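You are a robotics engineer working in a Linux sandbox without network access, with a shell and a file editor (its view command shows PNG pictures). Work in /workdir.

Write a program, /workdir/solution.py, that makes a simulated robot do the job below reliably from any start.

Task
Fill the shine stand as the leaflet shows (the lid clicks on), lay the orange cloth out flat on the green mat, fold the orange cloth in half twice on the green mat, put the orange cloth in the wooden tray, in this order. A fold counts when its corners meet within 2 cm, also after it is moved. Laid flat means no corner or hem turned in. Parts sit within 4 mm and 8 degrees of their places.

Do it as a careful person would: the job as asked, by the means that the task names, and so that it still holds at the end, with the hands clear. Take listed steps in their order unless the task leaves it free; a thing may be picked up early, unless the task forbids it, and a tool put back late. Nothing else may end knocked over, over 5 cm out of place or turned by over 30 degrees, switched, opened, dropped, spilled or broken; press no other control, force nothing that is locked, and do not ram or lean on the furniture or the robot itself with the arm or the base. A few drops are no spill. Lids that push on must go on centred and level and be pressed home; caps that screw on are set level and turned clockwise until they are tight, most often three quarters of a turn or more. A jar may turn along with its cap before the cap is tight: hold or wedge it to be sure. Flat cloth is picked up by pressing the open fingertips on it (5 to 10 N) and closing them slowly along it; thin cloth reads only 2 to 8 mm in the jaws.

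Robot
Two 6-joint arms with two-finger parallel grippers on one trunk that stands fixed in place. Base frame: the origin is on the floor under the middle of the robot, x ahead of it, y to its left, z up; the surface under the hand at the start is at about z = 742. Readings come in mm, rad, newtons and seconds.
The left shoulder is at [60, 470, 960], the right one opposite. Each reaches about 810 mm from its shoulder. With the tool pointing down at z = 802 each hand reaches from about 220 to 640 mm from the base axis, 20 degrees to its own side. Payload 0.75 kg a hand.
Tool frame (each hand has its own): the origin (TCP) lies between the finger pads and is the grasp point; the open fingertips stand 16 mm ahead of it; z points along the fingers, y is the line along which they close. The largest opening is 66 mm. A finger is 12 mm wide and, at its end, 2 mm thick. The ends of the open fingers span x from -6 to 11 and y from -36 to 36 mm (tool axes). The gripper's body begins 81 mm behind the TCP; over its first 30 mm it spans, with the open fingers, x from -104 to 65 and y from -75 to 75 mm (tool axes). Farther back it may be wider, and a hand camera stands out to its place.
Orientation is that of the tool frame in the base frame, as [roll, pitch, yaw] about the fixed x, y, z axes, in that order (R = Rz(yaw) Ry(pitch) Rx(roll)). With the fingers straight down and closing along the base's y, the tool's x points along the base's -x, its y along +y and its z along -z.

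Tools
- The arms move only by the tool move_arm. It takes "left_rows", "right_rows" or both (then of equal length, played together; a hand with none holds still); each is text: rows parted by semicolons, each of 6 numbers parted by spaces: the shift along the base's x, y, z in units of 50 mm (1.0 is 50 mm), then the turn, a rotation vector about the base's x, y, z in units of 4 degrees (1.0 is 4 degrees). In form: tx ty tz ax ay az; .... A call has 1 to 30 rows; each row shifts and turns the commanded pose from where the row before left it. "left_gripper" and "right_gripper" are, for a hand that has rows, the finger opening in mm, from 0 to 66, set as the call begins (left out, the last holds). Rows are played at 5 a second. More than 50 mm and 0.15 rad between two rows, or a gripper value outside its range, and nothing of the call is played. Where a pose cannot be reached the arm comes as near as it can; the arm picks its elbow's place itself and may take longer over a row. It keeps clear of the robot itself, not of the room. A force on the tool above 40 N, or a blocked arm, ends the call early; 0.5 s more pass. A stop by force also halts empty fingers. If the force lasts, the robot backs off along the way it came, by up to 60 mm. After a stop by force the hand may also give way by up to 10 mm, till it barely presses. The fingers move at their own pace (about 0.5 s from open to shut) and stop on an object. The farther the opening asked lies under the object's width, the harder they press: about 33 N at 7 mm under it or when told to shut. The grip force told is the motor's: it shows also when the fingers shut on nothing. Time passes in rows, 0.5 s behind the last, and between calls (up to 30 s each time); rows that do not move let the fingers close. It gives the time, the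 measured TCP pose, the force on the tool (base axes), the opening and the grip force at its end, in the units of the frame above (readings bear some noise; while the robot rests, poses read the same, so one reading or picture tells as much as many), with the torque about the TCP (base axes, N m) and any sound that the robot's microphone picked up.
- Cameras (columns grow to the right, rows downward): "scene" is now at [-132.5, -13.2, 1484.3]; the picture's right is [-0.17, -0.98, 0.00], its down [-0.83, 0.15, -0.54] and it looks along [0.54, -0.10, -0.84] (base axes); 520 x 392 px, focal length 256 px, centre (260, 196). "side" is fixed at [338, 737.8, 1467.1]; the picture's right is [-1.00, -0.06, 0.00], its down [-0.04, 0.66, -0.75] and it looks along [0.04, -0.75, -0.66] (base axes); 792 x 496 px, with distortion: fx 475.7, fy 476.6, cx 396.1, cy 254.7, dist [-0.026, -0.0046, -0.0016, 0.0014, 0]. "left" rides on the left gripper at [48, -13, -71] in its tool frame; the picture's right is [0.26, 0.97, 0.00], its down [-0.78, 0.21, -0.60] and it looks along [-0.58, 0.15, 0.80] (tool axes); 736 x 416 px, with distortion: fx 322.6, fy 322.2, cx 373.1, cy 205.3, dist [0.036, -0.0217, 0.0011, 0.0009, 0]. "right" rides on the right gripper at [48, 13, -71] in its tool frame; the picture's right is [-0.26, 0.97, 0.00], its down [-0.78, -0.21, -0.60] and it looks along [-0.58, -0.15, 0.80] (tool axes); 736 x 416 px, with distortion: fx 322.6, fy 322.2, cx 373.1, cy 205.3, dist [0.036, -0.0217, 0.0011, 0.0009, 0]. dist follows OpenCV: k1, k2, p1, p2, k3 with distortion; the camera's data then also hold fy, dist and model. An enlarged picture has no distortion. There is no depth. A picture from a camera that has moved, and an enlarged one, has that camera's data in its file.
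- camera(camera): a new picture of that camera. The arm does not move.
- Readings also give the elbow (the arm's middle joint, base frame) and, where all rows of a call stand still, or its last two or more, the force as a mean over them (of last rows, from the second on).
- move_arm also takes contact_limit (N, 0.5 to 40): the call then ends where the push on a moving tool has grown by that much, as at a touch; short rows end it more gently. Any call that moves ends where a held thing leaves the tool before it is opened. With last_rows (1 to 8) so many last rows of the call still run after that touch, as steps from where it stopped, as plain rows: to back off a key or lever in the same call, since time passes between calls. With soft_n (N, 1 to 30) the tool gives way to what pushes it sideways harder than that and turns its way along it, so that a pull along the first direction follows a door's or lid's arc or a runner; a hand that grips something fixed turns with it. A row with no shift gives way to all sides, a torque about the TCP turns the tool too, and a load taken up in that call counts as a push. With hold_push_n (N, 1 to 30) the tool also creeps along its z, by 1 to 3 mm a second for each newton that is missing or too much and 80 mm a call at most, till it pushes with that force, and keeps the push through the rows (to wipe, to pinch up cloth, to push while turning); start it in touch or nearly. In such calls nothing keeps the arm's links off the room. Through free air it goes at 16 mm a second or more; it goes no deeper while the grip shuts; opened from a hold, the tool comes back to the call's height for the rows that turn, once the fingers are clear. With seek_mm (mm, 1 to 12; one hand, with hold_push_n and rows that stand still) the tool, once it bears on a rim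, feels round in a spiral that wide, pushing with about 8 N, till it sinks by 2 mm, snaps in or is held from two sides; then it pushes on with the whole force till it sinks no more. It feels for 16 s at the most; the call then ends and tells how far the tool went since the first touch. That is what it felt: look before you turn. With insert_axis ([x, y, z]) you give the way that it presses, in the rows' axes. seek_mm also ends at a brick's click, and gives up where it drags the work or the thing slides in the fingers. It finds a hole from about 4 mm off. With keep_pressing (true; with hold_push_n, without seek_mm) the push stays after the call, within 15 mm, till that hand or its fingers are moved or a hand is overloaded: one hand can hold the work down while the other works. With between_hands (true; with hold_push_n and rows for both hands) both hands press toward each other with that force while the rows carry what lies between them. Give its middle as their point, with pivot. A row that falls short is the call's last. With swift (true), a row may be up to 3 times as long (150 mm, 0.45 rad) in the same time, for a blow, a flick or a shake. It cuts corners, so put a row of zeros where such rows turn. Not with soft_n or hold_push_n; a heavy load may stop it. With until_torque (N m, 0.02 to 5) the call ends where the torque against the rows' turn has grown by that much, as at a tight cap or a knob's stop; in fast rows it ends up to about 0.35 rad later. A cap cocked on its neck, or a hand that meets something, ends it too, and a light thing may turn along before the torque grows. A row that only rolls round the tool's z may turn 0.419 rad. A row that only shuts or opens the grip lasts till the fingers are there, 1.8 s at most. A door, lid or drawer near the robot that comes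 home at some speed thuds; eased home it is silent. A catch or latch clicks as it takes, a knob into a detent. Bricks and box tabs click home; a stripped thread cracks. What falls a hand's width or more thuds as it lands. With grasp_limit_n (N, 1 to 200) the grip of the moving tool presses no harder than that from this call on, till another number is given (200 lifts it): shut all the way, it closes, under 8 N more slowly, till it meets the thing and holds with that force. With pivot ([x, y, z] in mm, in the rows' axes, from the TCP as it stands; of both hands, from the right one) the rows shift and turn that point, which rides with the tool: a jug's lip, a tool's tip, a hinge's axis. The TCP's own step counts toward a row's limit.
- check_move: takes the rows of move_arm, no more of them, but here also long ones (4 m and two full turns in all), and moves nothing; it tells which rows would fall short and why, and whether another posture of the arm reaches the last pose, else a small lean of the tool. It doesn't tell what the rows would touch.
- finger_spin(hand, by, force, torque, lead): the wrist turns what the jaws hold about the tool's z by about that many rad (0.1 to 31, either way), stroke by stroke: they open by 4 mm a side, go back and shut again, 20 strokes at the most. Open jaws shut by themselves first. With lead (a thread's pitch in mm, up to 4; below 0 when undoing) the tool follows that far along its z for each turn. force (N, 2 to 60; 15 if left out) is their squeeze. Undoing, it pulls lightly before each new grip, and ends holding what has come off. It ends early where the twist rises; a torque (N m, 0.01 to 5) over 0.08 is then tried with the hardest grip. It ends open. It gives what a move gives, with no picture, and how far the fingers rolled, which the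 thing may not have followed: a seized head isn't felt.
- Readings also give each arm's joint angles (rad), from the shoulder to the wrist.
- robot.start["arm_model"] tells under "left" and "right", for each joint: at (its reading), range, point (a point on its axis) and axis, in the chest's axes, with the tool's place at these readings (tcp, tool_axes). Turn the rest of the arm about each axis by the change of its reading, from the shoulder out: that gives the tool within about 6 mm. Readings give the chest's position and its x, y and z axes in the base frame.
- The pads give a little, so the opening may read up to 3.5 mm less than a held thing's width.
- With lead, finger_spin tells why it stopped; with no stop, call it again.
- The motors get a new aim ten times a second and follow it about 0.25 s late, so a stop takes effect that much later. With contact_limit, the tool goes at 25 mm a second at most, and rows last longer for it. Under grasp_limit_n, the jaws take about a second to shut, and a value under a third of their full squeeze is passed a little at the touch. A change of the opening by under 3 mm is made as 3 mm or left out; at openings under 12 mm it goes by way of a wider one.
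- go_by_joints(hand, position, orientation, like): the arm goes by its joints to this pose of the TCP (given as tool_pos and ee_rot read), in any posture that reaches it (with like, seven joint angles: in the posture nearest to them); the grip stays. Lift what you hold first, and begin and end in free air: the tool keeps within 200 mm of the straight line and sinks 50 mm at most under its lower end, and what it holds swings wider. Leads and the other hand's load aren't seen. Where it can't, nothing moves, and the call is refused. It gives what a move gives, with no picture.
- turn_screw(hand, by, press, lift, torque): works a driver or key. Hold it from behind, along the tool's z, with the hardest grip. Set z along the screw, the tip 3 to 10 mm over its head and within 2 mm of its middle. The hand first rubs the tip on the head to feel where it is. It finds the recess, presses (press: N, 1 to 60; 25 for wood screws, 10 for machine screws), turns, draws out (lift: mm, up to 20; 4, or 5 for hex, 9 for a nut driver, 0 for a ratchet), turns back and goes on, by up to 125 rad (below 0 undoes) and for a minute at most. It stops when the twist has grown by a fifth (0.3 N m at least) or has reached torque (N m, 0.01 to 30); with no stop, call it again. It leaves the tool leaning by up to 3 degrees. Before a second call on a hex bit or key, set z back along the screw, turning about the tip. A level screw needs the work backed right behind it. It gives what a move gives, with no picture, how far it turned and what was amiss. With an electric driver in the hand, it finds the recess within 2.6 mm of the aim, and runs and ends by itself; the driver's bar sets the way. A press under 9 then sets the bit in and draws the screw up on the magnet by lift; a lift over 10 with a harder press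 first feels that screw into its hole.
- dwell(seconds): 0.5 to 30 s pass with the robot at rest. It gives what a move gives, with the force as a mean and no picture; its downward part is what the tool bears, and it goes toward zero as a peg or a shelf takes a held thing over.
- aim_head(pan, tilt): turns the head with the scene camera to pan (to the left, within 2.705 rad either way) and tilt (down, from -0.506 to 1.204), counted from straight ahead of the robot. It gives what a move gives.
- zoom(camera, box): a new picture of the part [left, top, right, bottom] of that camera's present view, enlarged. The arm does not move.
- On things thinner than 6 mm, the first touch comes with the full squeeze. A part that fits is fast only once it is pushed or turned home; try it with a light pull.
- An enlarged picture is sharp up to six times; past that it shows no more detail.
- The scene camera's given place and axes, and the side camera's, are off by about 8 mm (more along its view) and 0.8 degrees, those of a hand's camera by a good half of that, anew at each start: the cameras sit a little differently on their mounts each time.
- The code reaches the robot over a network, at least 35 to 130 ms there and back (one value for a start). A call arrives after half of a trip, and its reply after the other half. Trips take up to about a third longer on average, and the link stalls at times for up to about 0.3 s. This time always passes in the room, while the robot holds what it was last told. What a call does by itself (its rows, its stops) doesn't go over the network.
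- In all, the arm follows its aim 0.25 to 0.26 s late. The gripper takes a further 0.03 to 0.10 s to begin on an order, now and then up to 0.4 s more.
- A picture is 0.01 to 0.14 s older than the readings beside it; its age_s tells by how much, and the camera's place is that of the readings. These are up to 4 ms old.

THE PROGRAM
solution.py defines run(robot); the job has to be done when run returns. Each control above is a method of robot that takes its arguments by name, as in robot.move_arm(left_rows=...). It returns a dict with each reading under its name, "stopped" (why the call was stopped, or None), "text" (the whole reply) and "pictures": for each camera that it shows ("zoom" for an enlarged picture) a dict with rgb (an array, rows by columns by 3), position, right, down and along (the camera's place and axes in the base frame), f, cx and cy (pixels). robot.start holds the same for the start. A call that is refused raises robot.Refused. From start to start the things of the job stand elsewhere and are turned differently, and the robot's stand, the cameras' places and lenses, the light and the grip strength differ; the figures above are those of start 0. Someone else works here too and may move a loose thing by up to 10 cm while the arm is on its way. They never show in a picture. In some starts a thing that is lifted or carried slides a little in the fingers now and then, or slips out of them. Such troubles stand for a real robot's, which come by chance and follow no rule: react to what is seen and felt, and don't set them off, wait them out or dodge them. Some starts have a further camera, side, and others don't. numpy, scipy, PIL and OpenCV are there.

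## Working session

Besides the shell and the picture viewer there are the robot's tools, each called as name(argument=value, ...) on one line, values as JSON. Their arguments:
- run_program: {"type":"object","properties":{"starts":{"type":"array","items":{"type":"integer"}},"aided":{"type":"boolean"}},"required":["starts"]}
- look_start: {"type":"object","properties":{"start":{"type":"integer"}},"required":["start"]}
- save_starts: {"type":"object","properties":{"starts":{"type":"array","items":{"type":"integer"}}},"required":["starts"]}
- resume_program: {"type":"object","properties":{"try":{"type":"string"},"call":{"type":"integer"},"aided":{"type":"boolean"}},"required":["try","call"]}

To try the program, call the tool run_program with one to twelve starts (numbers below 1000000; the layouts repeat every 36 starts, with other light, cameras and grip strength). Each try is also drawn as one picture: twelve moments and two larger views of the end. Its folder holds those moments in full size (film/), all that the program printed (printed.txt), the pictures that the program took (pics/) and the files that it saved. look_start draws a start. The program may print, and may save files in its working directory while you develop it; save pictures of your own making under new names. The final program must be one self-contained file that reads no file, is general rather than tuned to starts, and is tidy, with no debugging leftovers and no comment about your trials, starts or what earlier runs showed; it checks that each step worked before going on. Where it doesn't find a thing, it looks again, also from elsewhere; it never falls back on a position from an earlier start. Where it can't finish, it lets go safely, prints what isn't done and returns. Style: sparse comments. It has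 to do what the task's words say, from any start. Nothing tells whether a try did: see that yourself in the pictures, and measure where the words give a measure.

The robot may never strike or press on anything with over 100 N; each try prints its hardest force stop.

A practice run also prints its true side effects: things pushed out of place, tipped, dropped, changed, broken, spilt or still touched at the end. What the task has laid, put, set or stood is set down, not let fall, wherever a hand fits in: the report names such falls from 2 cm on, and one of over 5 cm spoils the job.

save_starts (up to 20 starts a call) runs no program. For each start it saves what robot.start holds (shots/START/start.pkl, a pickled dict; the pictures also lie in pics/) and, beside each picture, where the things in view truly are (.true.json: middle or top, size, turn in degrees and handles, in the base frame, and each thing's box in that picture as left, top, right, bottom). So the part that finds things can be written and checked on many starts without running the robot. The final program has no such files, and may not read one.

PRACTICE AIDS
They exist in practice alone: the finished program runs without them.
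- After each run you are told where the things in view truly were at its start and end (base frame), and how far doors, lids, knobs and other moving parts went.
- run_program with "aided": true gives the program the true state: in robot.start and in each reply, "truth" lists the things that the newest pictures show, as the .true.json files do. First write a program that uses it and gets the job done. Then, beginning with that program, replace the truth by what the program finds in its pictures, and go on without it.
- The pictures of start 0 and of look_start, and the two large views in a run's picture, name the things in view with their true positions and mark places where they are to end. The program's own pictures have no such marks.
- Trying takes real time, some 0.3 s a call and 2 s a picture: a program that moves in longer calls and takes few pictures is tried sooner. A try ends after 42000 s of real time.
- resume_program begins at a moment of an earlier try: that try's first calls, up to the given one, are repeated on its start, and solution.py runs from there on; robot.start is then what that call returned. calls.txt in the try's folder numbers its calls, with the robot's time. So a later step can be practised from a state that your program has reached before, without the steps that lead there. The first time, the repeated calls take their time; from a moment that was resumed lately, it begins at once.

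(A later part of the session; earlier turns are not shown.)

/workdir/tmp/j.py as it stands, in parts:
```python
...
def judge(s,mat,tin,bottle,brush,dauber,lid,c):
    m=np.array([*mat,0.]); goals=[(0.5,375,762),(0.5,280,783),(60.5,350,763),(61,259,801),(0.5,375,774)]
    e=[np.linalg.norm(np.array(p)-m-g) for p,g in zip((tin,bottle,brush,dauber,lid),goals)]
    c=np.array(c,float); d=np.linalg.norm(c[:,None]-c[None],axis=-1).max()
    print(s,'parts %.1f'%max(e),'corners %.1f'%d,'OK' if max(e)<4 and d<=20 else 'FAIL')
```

```bash
cd /workdir; cat dev/stub_redo.py; cat dev/full.py; cat src/clothvis.py
```

```text
import sys; sys.path.insert(0,'/workdir/src')
from main import *
def run(robot):
    robot=Proxy(robot); rig=Rig(robot)
    try:
        mat=get_ready(rig); TM.append(np.array(robot.truth['green mat']['top'])); side_init(rig)
        f=Folding(rig,mat); s=f.see()
        for step in (f.spread,f.flatten,f.fold_once):
            s=f.attempt(step,s); report(f,step.__name__,s)
        for k in range(2):
            f.round=1; s=f.see(); log('REDO',k)
            for step in (f.spread,f.flatten,f.fold_once):
                s=f.attempt(step,s); report(f,step.__name__,s)
        log('DONE')
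    except Trouble as e: log('TROUBLE',e); note(f,'end',f.see(),mat)
    away(rig); rig.robot.aim_head(pan=-2.6,tilt=-.4)
import sys; sys.path.insert(0,'/workdir/src')
import main
from devlib import *
V={}
def run(robot):
    made=[]; R=main.Rig
    def rig_(r): made.append(R(r)); return made[-1]
    main.Rig=rig_
    main.P.update(V.get(main.start_no(),{})); main.run(robot)
    rig=made[0]; rig.robot.camera(camera='scene'); t=rig.robot.truth
    goals={'small wax tin':(0.5,375,20),'white lotion bottle':(0.5,280,41),'red shine brush':(60.5,350,21),'dauber':(61,259,59),'blue tin lid':(0.5,375,32)}
    c=np.array(t['orange cloth']['own_corners'])
    log('END parts %.1f'%max(norm(np.array(t[n]['centre'])-TM[0]-g) for n,g in goals.items()),'corners %.1f'%norm(c[:,None]-c[None]).max(),I(c.mean(0)-TM[0]),'calls',len(rig.robot.calls))
    away(rig)
from core import *
from calib import *
from clear import *

# ---------------------------------------------------------------- seeing the cloth

CLOTH_WIDTH, CLOTH_LENGTH = 290.0, 350.0


def unclipped(view):
    """The picture with its red made up from how yellow it is, where that has run into the top of the range."""
    red, green, blue = np.moveaxis(view.rgb + 8.0, -1, 0)
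    likely = np.maximum(0.88 * green * (green / blue) ** 0.8 - red, 0)
    clipped = np.clip((blur(view.rgb[..., 0], 0.8) / view.gains[0] - 240) / 8, 0, 1)
    return np.dstack([view.rgb[..., 0] + likely * clipped, view.rgb[..., 1:]])


def chroma(view):
    logs = np.log(blur(unclipped(view), 0.8) + 8)
    return logs[..., :2] - logs[..., 1:]


def cloth_mask(view, mat):
    """Orange on the mat, and where it goes on past the mat's edge."""
    pixels = np.stack(np.meshgrid(*map(np.arange, view.size)), -1)
    beyond = np.abs(mat.local(view.on_level(pixels, MAT_Z))[..., :2]).max(-1) - MAT_HALF
    tint = chroma(view)
    red, light = tint[..., 0], blur(unclipped(view)[..., 0], 0.8)
    sure = cv2.erode(largest_blob((beyond < -4) & (red > 0.2) & (tint[..., 1] > 0.25)), disc(3)) > 0
    if sure.sum() < 200:
        return None
    cloth, bright = np.median(red[sure]), np.median(light[sure])
    rim = (beyond > 4) & (beyond < 14) & (light > 0.4 * bright)
    wood = np.percentile(red[rim], 40) if rim.any() else 0.4 * cloth
    green = (beyond < -4) & (red < -0.2)
    dull = np.median(light[green]) if green.any() else 0.3 * bright
    on_mat = (beyond < -1.5) & (red > 0.08) & ((light > (bright + dull) / 2) | (red > 0.6 * cloth))
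    off_mat = (beyond < 90) & (red > 0.3 * wood + 0.7 * cloth) & (light > 0.75 * bright)
    mask = cv2.morphologyEx((on_mat | off_mat).astype(np.uint8), cv2.MORPH_OPEN, disc(1))
    labels = cv2.connectedComponents(mask)[1]
    return ndimage.binary_fill_holes(labels == np.bincount(labels[sure & (mask > 0)]).argmax())


def even_outline(view, mask, z):
    """The mask's outline at height z, anticlockwise, a point to the millimetre."""
    points = view.on_level(ndimage.gaussian_filter1d(outline(mask), 0.8, axis=0, mode="wrap"), z)
    if cv2.contourArea(points[:, :2].astype(np.float32), True) < 0:
        points = points[::-1]
    points = np.r_[points, points[:1]]
    run = np.r_[0, np.cumsum(norm(np.diff(points, axis=0)))]
    return np.stack([np.interp(np.arange(0, run[-1]), run, column) for column in points.T], -1)


class Corner:
    """A corner of an outline, from straight lines fitted to either side of it."""

    def __init__(self, edge, index, span=32):
        self.index = index
        lines, self.kink = [], 0.0
        for side in (-1, 1):
            points = edge[(index + side * np.arange(5, 55)) % len(edge), :2]
            self.kink = max(self.kink, np.ptp(points @ np.linalg.svd(points - points.mean(0))[2][1]))
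            points = edge[(index + side * np.arange(6, span)) % len(edge), :2]
            direction = np.linalg.svd(points - points.mean(0))[2][0]
            lines.append((points.mean(0), direction * np.sign(direction @ (points[-1] - points[0]))))
        (a, u), (b, v) = lines
        self.angle = np.arccos(np.clip(u @ v, -1, 1))
        self.inward = heading(u + v)
        meet = a + u * np.linalg.lstsq(np.c_[u, -v], b - a, rcond=None)[0][0]
        self.p = at_height(meet if norm(meet - edge[index, :2]) < 7 else edge[index], MAT_Z)
        self.bluntness = norm(meet - edge[index, :2])


class ClothShape:
    def __init__(self, view, mask, z=MAT_Z + 2):
        self.view, self.mask = view, mask
        self.edge = edge = even_outline(view, mask, z)
        flat = edge[:, :2].astype(np.float32)
        self.area = cv2.contourArea(flat)
        moments = cv2.moments(flat)
        self.centre = np.array([moments["m10"] / moments["m00"], moments["m01"] / moments["m00"], MAT_Z])
        before, after = unit(edge - np.roll(edge, 16, 0)), unit(np.roll(edge, -16, 0) - edge)
        turn = np.arctan2(np.cross(before, after)[:, 2], (before * after).sum(1))
        sharp = (turn == ndimage.maximum_filter1d(turn, 31, mode="wrap")) & (turn > 0.8)
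        self.corners = [Corner(edge, index) for index in np.flatnonzero(sharp)]

    def box(self):
        """The smallest box round the cloth: its pose, turned least from the base's axes, and its sides."""
        centre, size, angle = cv2.minAreaRect(self.edge[:, :2].astype(np.float32))
        yaw = wrap(np.radians(angle), np.pi / 2)
        swapped = abs(np.sin(np.radians(angle) - yaw)) > 0.5
        return Pose(at_height(centre, MAT_Z), rot_z(yaw)), np.array(size[::-1] if swapped else size)

    def corner_toward(self, frame, way):
        return Corner(self.edge, (frame.local(self.edge)[:, :2] @ way).argmax())

    def extremes(self):
        """The outermost corners: near left, near right, far right, far left."""
        return [self.corner_toward(self.box()[0], way) for way in ((-1, 1), (-1, -1), (1, -1), (1, 1))]

    def edge_at(self, frame, x):
        """The outline's point at x on the frame's +y side."""
        local = frame.local(self.edge)
        y = (local[:, 1] - 9 * np.maximum(np.abs(local[:, 0] - x) - 5, 0)).max()
        return at_height(frame.apply([x, y, 0]), MAT_Z)

    def sides(self):
        """The lengths of the near, right, far and left side."""
        points = np.array([corner.p for corner in self.extremes()])
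        return norm(points - np.roll(points, -1, 0))

    def slant(self):
        """The cloth is cut a little askew: 1 if its diagonal from near right to far left is the longer one, else -1."""
        a, b, c, d = (corner.p for corner in self.extremes())
        return 1 if norm(b - d) > norm(a - c) + 4 else -1

    def creases(self, margin):
        """The area of the dark lines that tucks and edges make more than margin inside the outline."""
        scale, light = self.view.scale(self.centre), blur(unclipped(self.view)[..., 0], 0.7)
        dark = light < 0.7 * cv2.morphologyEx(light, cv2.MORPH_CLOSE, disc(4 * scale))
        return cv2.erode(self.mask.astype(np.uint8), disc(margin * scale))[dark].sum() / scale ** 2

    def measures(self, long, short, leeway):
        """Whether it is about a rectangle of that size."""
        size = np.sort(self.box()[1])
        return np.abs(size - [short, long]).max() < leeway and self.area > 0.8 * size.prod()

    def is_doubled(self):
        return self.measures(CLOTH_WIDTH + 25, CLOTH_LENGTH / 2 + 13, 28)

    def is_flat(self, leeway):
        log('is_flat', I(self.sides()), I([c.kink for c in self.extremes()]), I([c.angle * 57.3 for c in self.extremes()]), int(self.creases(4)), round(self.area / 290 / 350, 3))  # DEV
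        return (self.area > 0.97 * CLOTH_WIDTH * CLOTH_LENGTH and self.creases(4) < 15
                and (self.sides() > [CLOTH_WIDTH - 10 - leeway, CLOTH_LENGTH - 11 - leeway] * 2).all()
                and all(corner.kink < 6.5 + leeway and 1.2 < corner.angle < 1.85 + leeway / 16
                        for corner in self.extremes()))

    def is_folded_once(self):
        log('is_folded', I(self.sides()), int(self.creases(4)))  # DEV
        return self.creases(14) < 17 and np.abs(self.sides() - [CLOTH_WIDTH + 6, CLOTH_LENGTH / 2] * 2).max() < 23

    def is_folded_twice(self):
        return self.measures(CLOTH_LENGTH / 2 + 10, CLOTH_WIDTH / 2 + 18, 24)

    def still_in(self, view, mat):
        """Whether a new picture, in which the arms may hide much, has the outline in the same place."""
        outward = np.cross(unit(np.roll(self.edge, -6, 0) - np.roll(self.edge, 6, 0)), UP)
        points = np.array([self.edge - 4 * outward, self.edge + 4 * outward])
        points = points[:, np.abs(mat.local(points[1])[:, :2]).max(1) < MAT_HALF - 3]
        red = sample(chroma(view), view.project(points))[..., 0] * [[1], [-1]]
        log('still', (red > 0.25).sum(), (red < -0.25).sum())  # DEV
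        return (red < -0.25).sum() < 25 + 0.05 * (red > 0.25).sum()


def outlooks(rig, point, radius):
    """Views of a place from the head, and then from the right hand if that is idle."""
    arm = rig.right
    for view in (rig.head_view(point, radius + more) for more in (0, 160)):
        hide_arm(view, arm)
        yield view
    if norm(arm.aim.p - arm.home.p) < 40:
        view = look_from_hand(rig, arm, point, distance=380)
        rig.park(arm)
        yield view


def see_cloth(rig, mat, point=None, radius=330, height=2):
    for view in outlooks(rig, mat.p - [25, 0, 0] if point is None else point, radius):
        mask = cloth_mask(view, mat)
        if mask is not None:
            return ClothShape(view, mask, MAT_Z + height)
    raise Trouble("the cloth was not found on the mat")


def far_corner(edge, frame, side):
    """An outline's far corner on that side of the frame; midway between those of two layers where both show."""
    local = frame.local(edge)[:, :2] * [1, side]
    near = norm(local - local[local.sum(1).argmax()]) < 24
    return at_height(edge[near][(local[near] @ [[2, 1], [1, 2]]).argmax(0)].mean(0), MAT_Z)


def corner_under_hand(rig, arm, mat, expected):
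    """Finds a corner anew that lies below the cloth which the hand holds."""
    view = hand_view(rig, arm)
    cv2.imwrite('v_low%s.png' % arm.side[0], view.rgb[..., ::-1])  # DEV
    mask = cloth_mask(view, mat)
    if mask is None:
        return expected
    # The gripper's rim mirrors the cloth in a thin streak.
    edge = even_outline(view, cv2.morphologyEx(mask.astype(np.uint8), cv2.MORPH_OPEN, disc(3)), MAT_Z + 3)
    below = arm.pose.local(edge)[:, 1] * np.sign(arm.pose.R[2, 1]) < -12
    edge = edge[below & (norm(edge - expected.p) < 55)]
    found = far_corner(edge, expected, 1 if arm is rig.left else -1) if len(edge) else expected.p
    # The pull runs along x, so the corner cannot have gone far across that.
    return expected @ Pose(np.clip(expected.local(found), [-20, -4, 0], [20, 4, 0]) * (norm(found - expected.p) < 20))


def see_cloth_in_tray(rig, tray, earlier):
    """Finds the cloth against the wood by the tint that it had in an earlier picture."""
    view = rig.head_view(tray.p, 260)
    like = (chroma(view) > 0.72 * np.median(chroma(earlier.view)[earlier.mask], 0)).all(2)
    mask = largest_blob(cv2.morphologyEx(like.astype(np.uint8), cv2.MORPH_OPEN, disc(3)))
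    if mask.sum() < 500:
        return None
    return ClothShape(view, cv2.fillConvexPoly(mask, cv2.convexHull(np.int32(outline(mask))), 1) > 0, MAT_Z + 8)
```

run_program(starts=[996])

```text
start 996: the program ran to its end; ended at 542 s after 357 calls; force stops 1, the hardest at 42 N; side effects: none; picture: runs/143_start996/film.png
truly, at the start (base frame, mm): small wax tin middle [307.0, 170.0, 754.0], turned -86.0 degrees; white lotion bottle middle [352.0, 363.0, 775.0], turned 68.0 degrees; red shine brush middle [387.0, 196.0, 755.0], turned -93.0 degrees; dauber middle [405.0, 330.0, 797.0], turned -90.0 degrees; blue tin lid middle [304.0, 281.0, 745.0], turned -82.0 degrees; orange cloth middle [524.0, -139.0, 753.0], its own corners [[600.0, -29.0, 743.0], [681.0, -165.0, 743.0], [489.0, -285.0, 743.0], [337.0, -70.0, 743.0]], 53% lying open; green mat top [495.0, -100.0, 742.0], turned -90.0 degrees; wooden tray top [465.0, -450.0, 745.0], turned -90.0 degrees; steel shank middle [355.0, 450.0, 762.0], turned 0.0 degrees; cork filler middle [460.0, 450.0, 762.0], turned 0.0 degrees; pale heel lift middle [355.0, 541.0, 763.0], turned -90.0 degrees; dark heel lift middle [460.0, 541.0, 763.0], turned -90.0 degrees; wooden tray middle [465.0, -450.0, 753.0], turned -90.0 degrees
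truly, at the end (base frame, mm): small wax tin middle [495.0, 276.0, 762.0], turned -54.0 degrees; white lotion bottle middle [496.0, 180.0, 783.0], turned 51.0 degrees; red shine brush middle [555.0, 251.0, 763.0], turned -90.0 degrees; dauber middle [556.0, 160.0, 801.0], turned -105.0 degrees; blue tin lid middle [495.0, 276.0, 774.0], turned -9.0 degrees; orange cloth middle [462.0, -442.0, 750.0], its own corners [[554.0, -370.0, 752.0], [545.0, -373.0, 746.0], [547.0, -374.0, 747.0], [545.0, -379.0, 749.0]], 25% lying open; green mat top [495.0, -100.0, 742.0], turned -90.0 degrees; wooden tray top [465.0, -450.0, 745.0], turned -90.0 degrees; steel shank middle [355.0, 450.0, 762.0], turned 0.0 degrees; pale heel lift middle [355.0, 541.0, 763.0], turned -90.0 degrees; cork filler middle [460.0, 450.0, 762.0], turned 0.0 degrees; dark heel lift middle [355.0, 636.0, 763.0], turned -90.0 degrees; dark heel lift middle [460.0, 541.0, 763.0], turned -90.0 degrees; wooden tray middle [465.0, -450.0, 753.0], turned -90.0 degrees; pale heel lift middle [460.0, 636.0, 763.0], turned -90.0 degrees; steel toe plate middle [566.0, 538.0, 761.0], turned -90.0 degrees
The job is done.
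```

```bash
cd /workdir; cat runs/143_start996/printed.txt; grep -n -i -E "stop|force" runs/143_start996/calls.txt | head; head -5 runs/143_start996/calls.txt; ls runs/143_start996 | head -20; cat tmp/j.py
```

```text
The job is done.
1 1.5 s go_by_joints
2 3.2 s go_by_joints
3 4.4 s aim_head
4 5.5 s dwell
5 5.5 s camera
calls.txt
film
film.png
pics
printed.txt
solution.py
import numpy as np
def judge(s,mat,tin,bottle,brush,dauber,lid,c):
    m=np.array([*mat,0.]); goals=[(0.5,375,762),(0.5,280,783),(60.5,350,763),(61,259,801),(0.5,375,774)]
    e=[np.linalg.norm(np.array(p)-m-g) for p,g in zip((tin,bottle,brush,dauber,lid),goals)]
    c=np.array(c,float); d=np.linalg.norm(c[:,None]-c[None],axis=-1).max()
    print(s,'parts %.1f'%max(e),'corners %.1f'%d,'OK' if max(e)<4 and d<=20 else 'FAIL')
```

View /workdir/runs/143_start996/film.png

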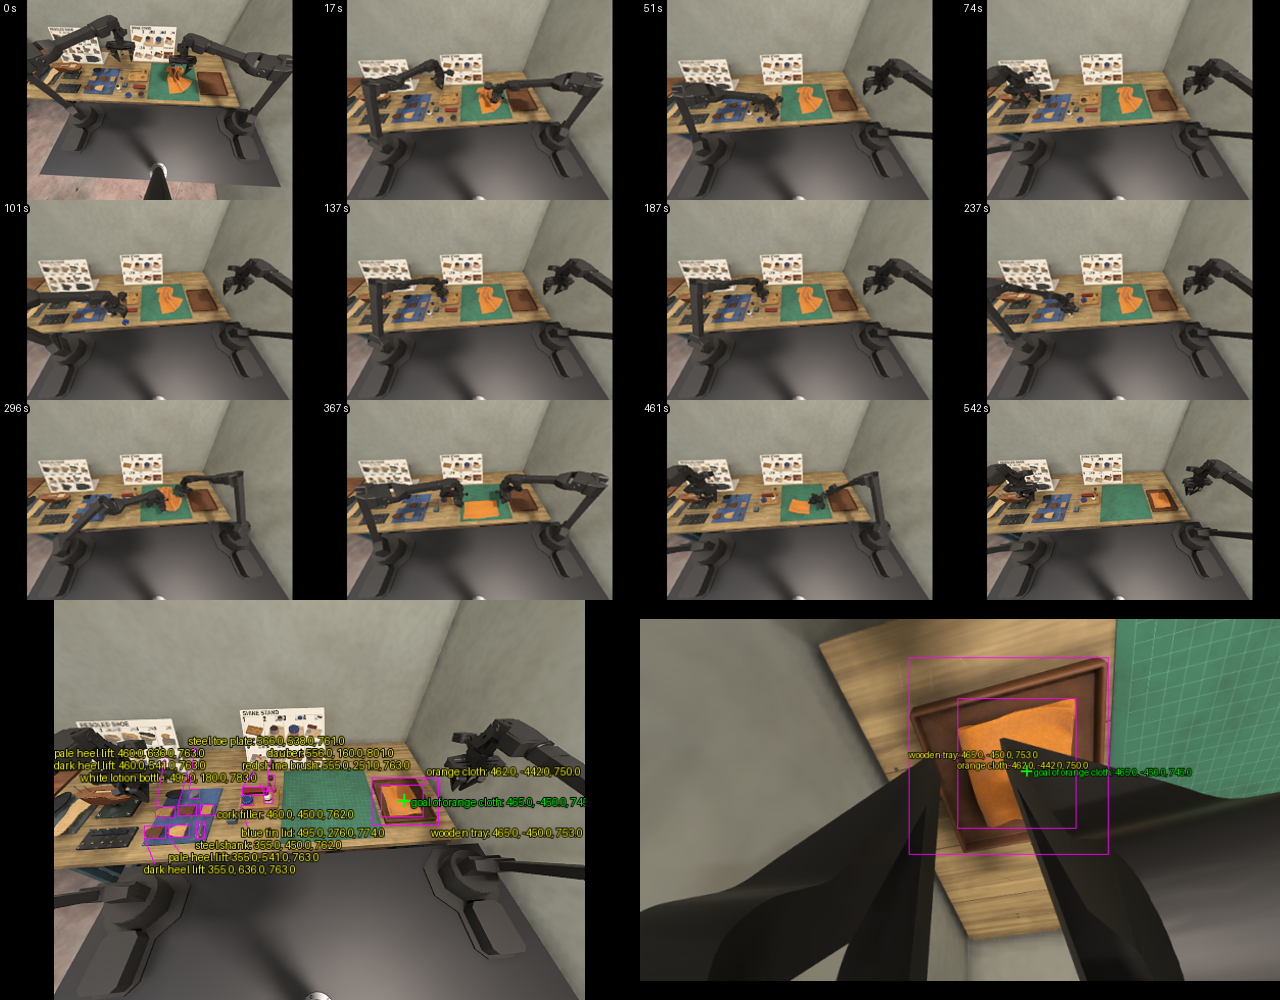

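```bash
cd /workdir; PYTHONPATH=tmp python3 -c "
from j import judge
judge(996,(495,-100),[495,276,762],[496,180,783],[555,251,763],[556,160,801],[495,276,774],[[554,-370,752],[545,-373,746],[547,-374,747],[545,-379,749]])"; awk '{printf "%s:%s:%s ", $1,$2,substr($4,1,4)}' runs/143_start996/calls.txt | fold -w 200; echo; ls runs/143_start996/pics | wc -l; grep -n -E "push=|contact_limit|hold_push" src/fill.py src/core.py src/pair.py src/calib.py
```

```text
996 parts 1.1 corners 13.1 OK
1:1.5:go_b 2:3.2:go_b 3:4.4:aim_ 4:5.5:dwel 5:5.5:came 6:5.5:zoom 7:8.6:move 8:8.6:came 9:8.7:came 10:11.6:move 11:11.7:came 12:11.7:came 13:14.3:move 14:14.3:came 15:14.4:came 16:17.3:move 17:17.4:ca
me 18:17.4:came 19:21.4:move 20:21.4:came 21:21.5:came 22:24.9:move 23:24.9:came 24:24.9:came 25:27.9:move 26:27.9:came 27:28.0:came 28:34.9:move 29:34.9:zoom 30:35.5:zoom 31:39.2:move 32:39.2:came 33
:42.7:move 34:42.7:came 35:45.1:move 36:45.2:zoom 37:51.2:move 38:51.2:came 39:52.0:move 40:53.0:move 41:53.9:move 42:55.3:move 43:56.5:move 44:57.6:move 45:61.0:move 46:61.1:came 47:61.1:zoom 48:62.3
:move 49:63.3:move 50:64.2:move 51:65.6:move 52:66.9:move 53:67.9:move 54:69.1:move 55:70.9:move 56:70.9:came 57:73.7:move 58:73.7:zoom 59:73.8:zoom 60:80.2:move 61:80.2:came 62:83.9:move 63:83.9:zoom
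 64:87.6:move 65:87.7:came 66:91.0:move 67:91.1:came 68:93.2:move 69:97.7:move 70:97.7:came 71:101.1:move 72:101.1:came 73:103.1:move 74:114.5:move 75:114.6:came 76:115.3:move 77:116.3:move 78:117.4:m
ove 79:118.7:move 80:119.7:move 81:123.5:move 82:123.6:came 83:123.6:zoom 84:124.9:move 85:125.8:move 86:126.8:move 87:128.2:move 88:129.5:move 89:130.4:move 90:131.4:move 91:132.7:move 92:134.2:move 
93:136.0:move 94:137.3:move 95:138.7:move 96:140.0:move 97:141.4:move 98:142.7:move 99:144.1:move 100:145.1:move 101:145.8:go_b 102:147.6:move 103:149.1:move 104:149.2:came 105:151.9:move 106:152.0:zo
om 107:155.7:move 108:155.7:came 109:159.1:move 110:159.1:came 111:161.3:move 112:167.4:move 113:167.5:came 114:168.2:move 115:169.4:move 116:170.6:move 117:171.6:move 118:174.6:move 119:174.6:came 12
0:174.7:zoom 121:176.0:move 122:177.5:move 123:178.8:move 124:179.8:move 125:181.1:move 126:182.6:move 127:184.2:move 128:185.5:move 129:186.8:move 130:188.2:move 131:189.6:move 132:191.4:move 133:192
.9:move 134:193.0:came 135:195.8:move 136:195.8:zoom 137:195.9:zoom 138:201.9:move 139:202.0:came 140:203.3:move 141:204.2:move 142:205.2:move 143:206.5:move 144:207.8:move 145:208.7:move 146:212.0:mo
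ve 147:212.0:came 148:212.1:zoom 149:213.3:move 150:214.3:move 151:215.2:move 152:216.6:move 153:219.7:move 154:221.1:move 155:222.0:move 156:222.8:move 157:224.5:move 158:224.6:came 159:228.3:move 16
0:228.4:zoom 161:228.4:zoom 162:233.1:move 163:233.1:came 164:234.4:move 165:236.3:move 166:237.1:move 167:238.1:move 168:242.4:move 169:242.5:came 170:242.5:zoom 171:243.8:move 172:244.7:move 173:246
.1:move 174:247.2:move 175:248.2:move 176:249.4:move 177:251.6:move 178:251.6:came 179:254.6:move 180:254.7:zoom 181:254.7:zoom 182:259.2:move 183:259.2:came 184:260.0:move 185:260.9:move 186:261.9:mo
ve 187:263.5:move 188:264.2:move 189:265.8:move 190:269.5:move 191:269.5:came 192:269.6:zoom 193:270.8:move 194:272.4:move 195:273.8:move 196:276.3:move 197:277.3:move 198:278.0:move 199:280.0:move 20
0:280.0:came 201:283.2:move 202:283.2:zoom 203:283.3:zoom 204:286.9:move 205:288.1:move 206:289.0:move 207:290.0:move 208:290.9:move 209:290.9:zoom 210:292.1:move 211:293.1:move 212:294.2:move 213:295
.5:move 214:302.1:move 215:306.5:move 216:308.0:move 217:309.7:move 218:311.0:move 219:312.4:move 220:314.8:move 221:317.9:move 222:318.0:zoom 223:321.8:move 224:322.7:move 225:323.7:move 226:323.7:zo
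om 227:324.9:move 228:326.0:move 229:326.9:move 230:328.9:move 231:332.0:move 232:332.1:zoom 233:335.9:move 234:337.0:move 235:337.9:move 236:338.0:zoom 237:339.4:move 238:340.4:move 239:346.1:move 24
0:347.3:move 241:350.5:move 242:353.1:move 243:357.2:move 244:357.3:zoom 245:360.8:move 246:362.4:move 247:363.6:move 248:364.8:move 249:367.2:move 250:370.5:move 251:370.6:zoom 252:373.4:move 253:374
.7:move 254:375.7:move 255:376.6:move 256:377.6:move 257:377.6:zoom 258:378.8:move 259:379.8:move 260:385.5:move 261:387.3:move 262:390.8:move 263:390.9:zoom 264:394.7:go_b 265:397.9:move 266:398.7:mo
ve 267:399.6:move 268:400.6:move 269:400.6:zoom 270:401.8:move 271:402.9:move 272:404.1:move 273:405.0:move 274:406.0:move 275:406.9:move 276:413.1:move 277:414.3:move 278:415.2:move 279:417.4:move 28
0:419.1:move 281:419.3:zoom 282:423.7:move 283:425.0:move 284:427.0:move 285:430.4:move 286:433.3:move 287:434.3:move 288:434.3:zoom 289:437.4:move 290:438.6:go_b 291:441.6:move 292:444.8:move 293:444
.9:zoom 294:449.7:move 295:449.7:came 296:449.8:came 297:451.2:move 298:452.0:move 299:454.7:move 300:457.5:go_b 301:458.2:move 302:459.2:move 303:460.1:move 304:461.1:move 305:462.3:move 306:464.1:mo
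ve 307:465.3:move 308:468.0:go_b 309:468.8:move 310:468.8:zoom 311:472.2:move 312:472.9:move 313:473.9:move 314:474.8:move 315:474.9:zoom 316:476.1:move 317:477.0:move 318:479.1:move 319:481.9:move 32
0:481.9:zoom 321:482.0:zoom 322:482.1:zoom 323:486.1:move 324:487.2:move 325:488.2:move 326:489.1:move 327:489.2:zoom 328:490.3:move 329:491.3:move 330:496.1:move 331:497.9:move 332:500.8:move 333:500
.9:zoom 334:500.9:zoom 335:505.0:move 336:506.2:move 337:507.1:move 338:508.1:move 339:509.0:move 340:509.1:zoom 341:510.2:move 342:511.2:move 343:512.5:move 344:513.5:move 345:514.5:move 346:520.6:mo
ve 347:521.8:move 348:523.5:move 349:527.1:move 350:531.1:move 351:531.2:zoom 352:534.9:move 353:537.0:move 354:537.9:move 355:540.2:move 356:542.0:move 357:542.0:zoom 
188
src/fill.py:462:            if not rig.move({arm: [arm.aim]}, rows=3, rest=1, push=-force * UP) or rig.snaps > snaps:
src/fill.py:508:            rig.move({arm: [arm.pose]}, rows=2, push=-2 * UP)
src/core.py:469:    def play(self, paths, grip=None, push=None, free=True, **options):
```

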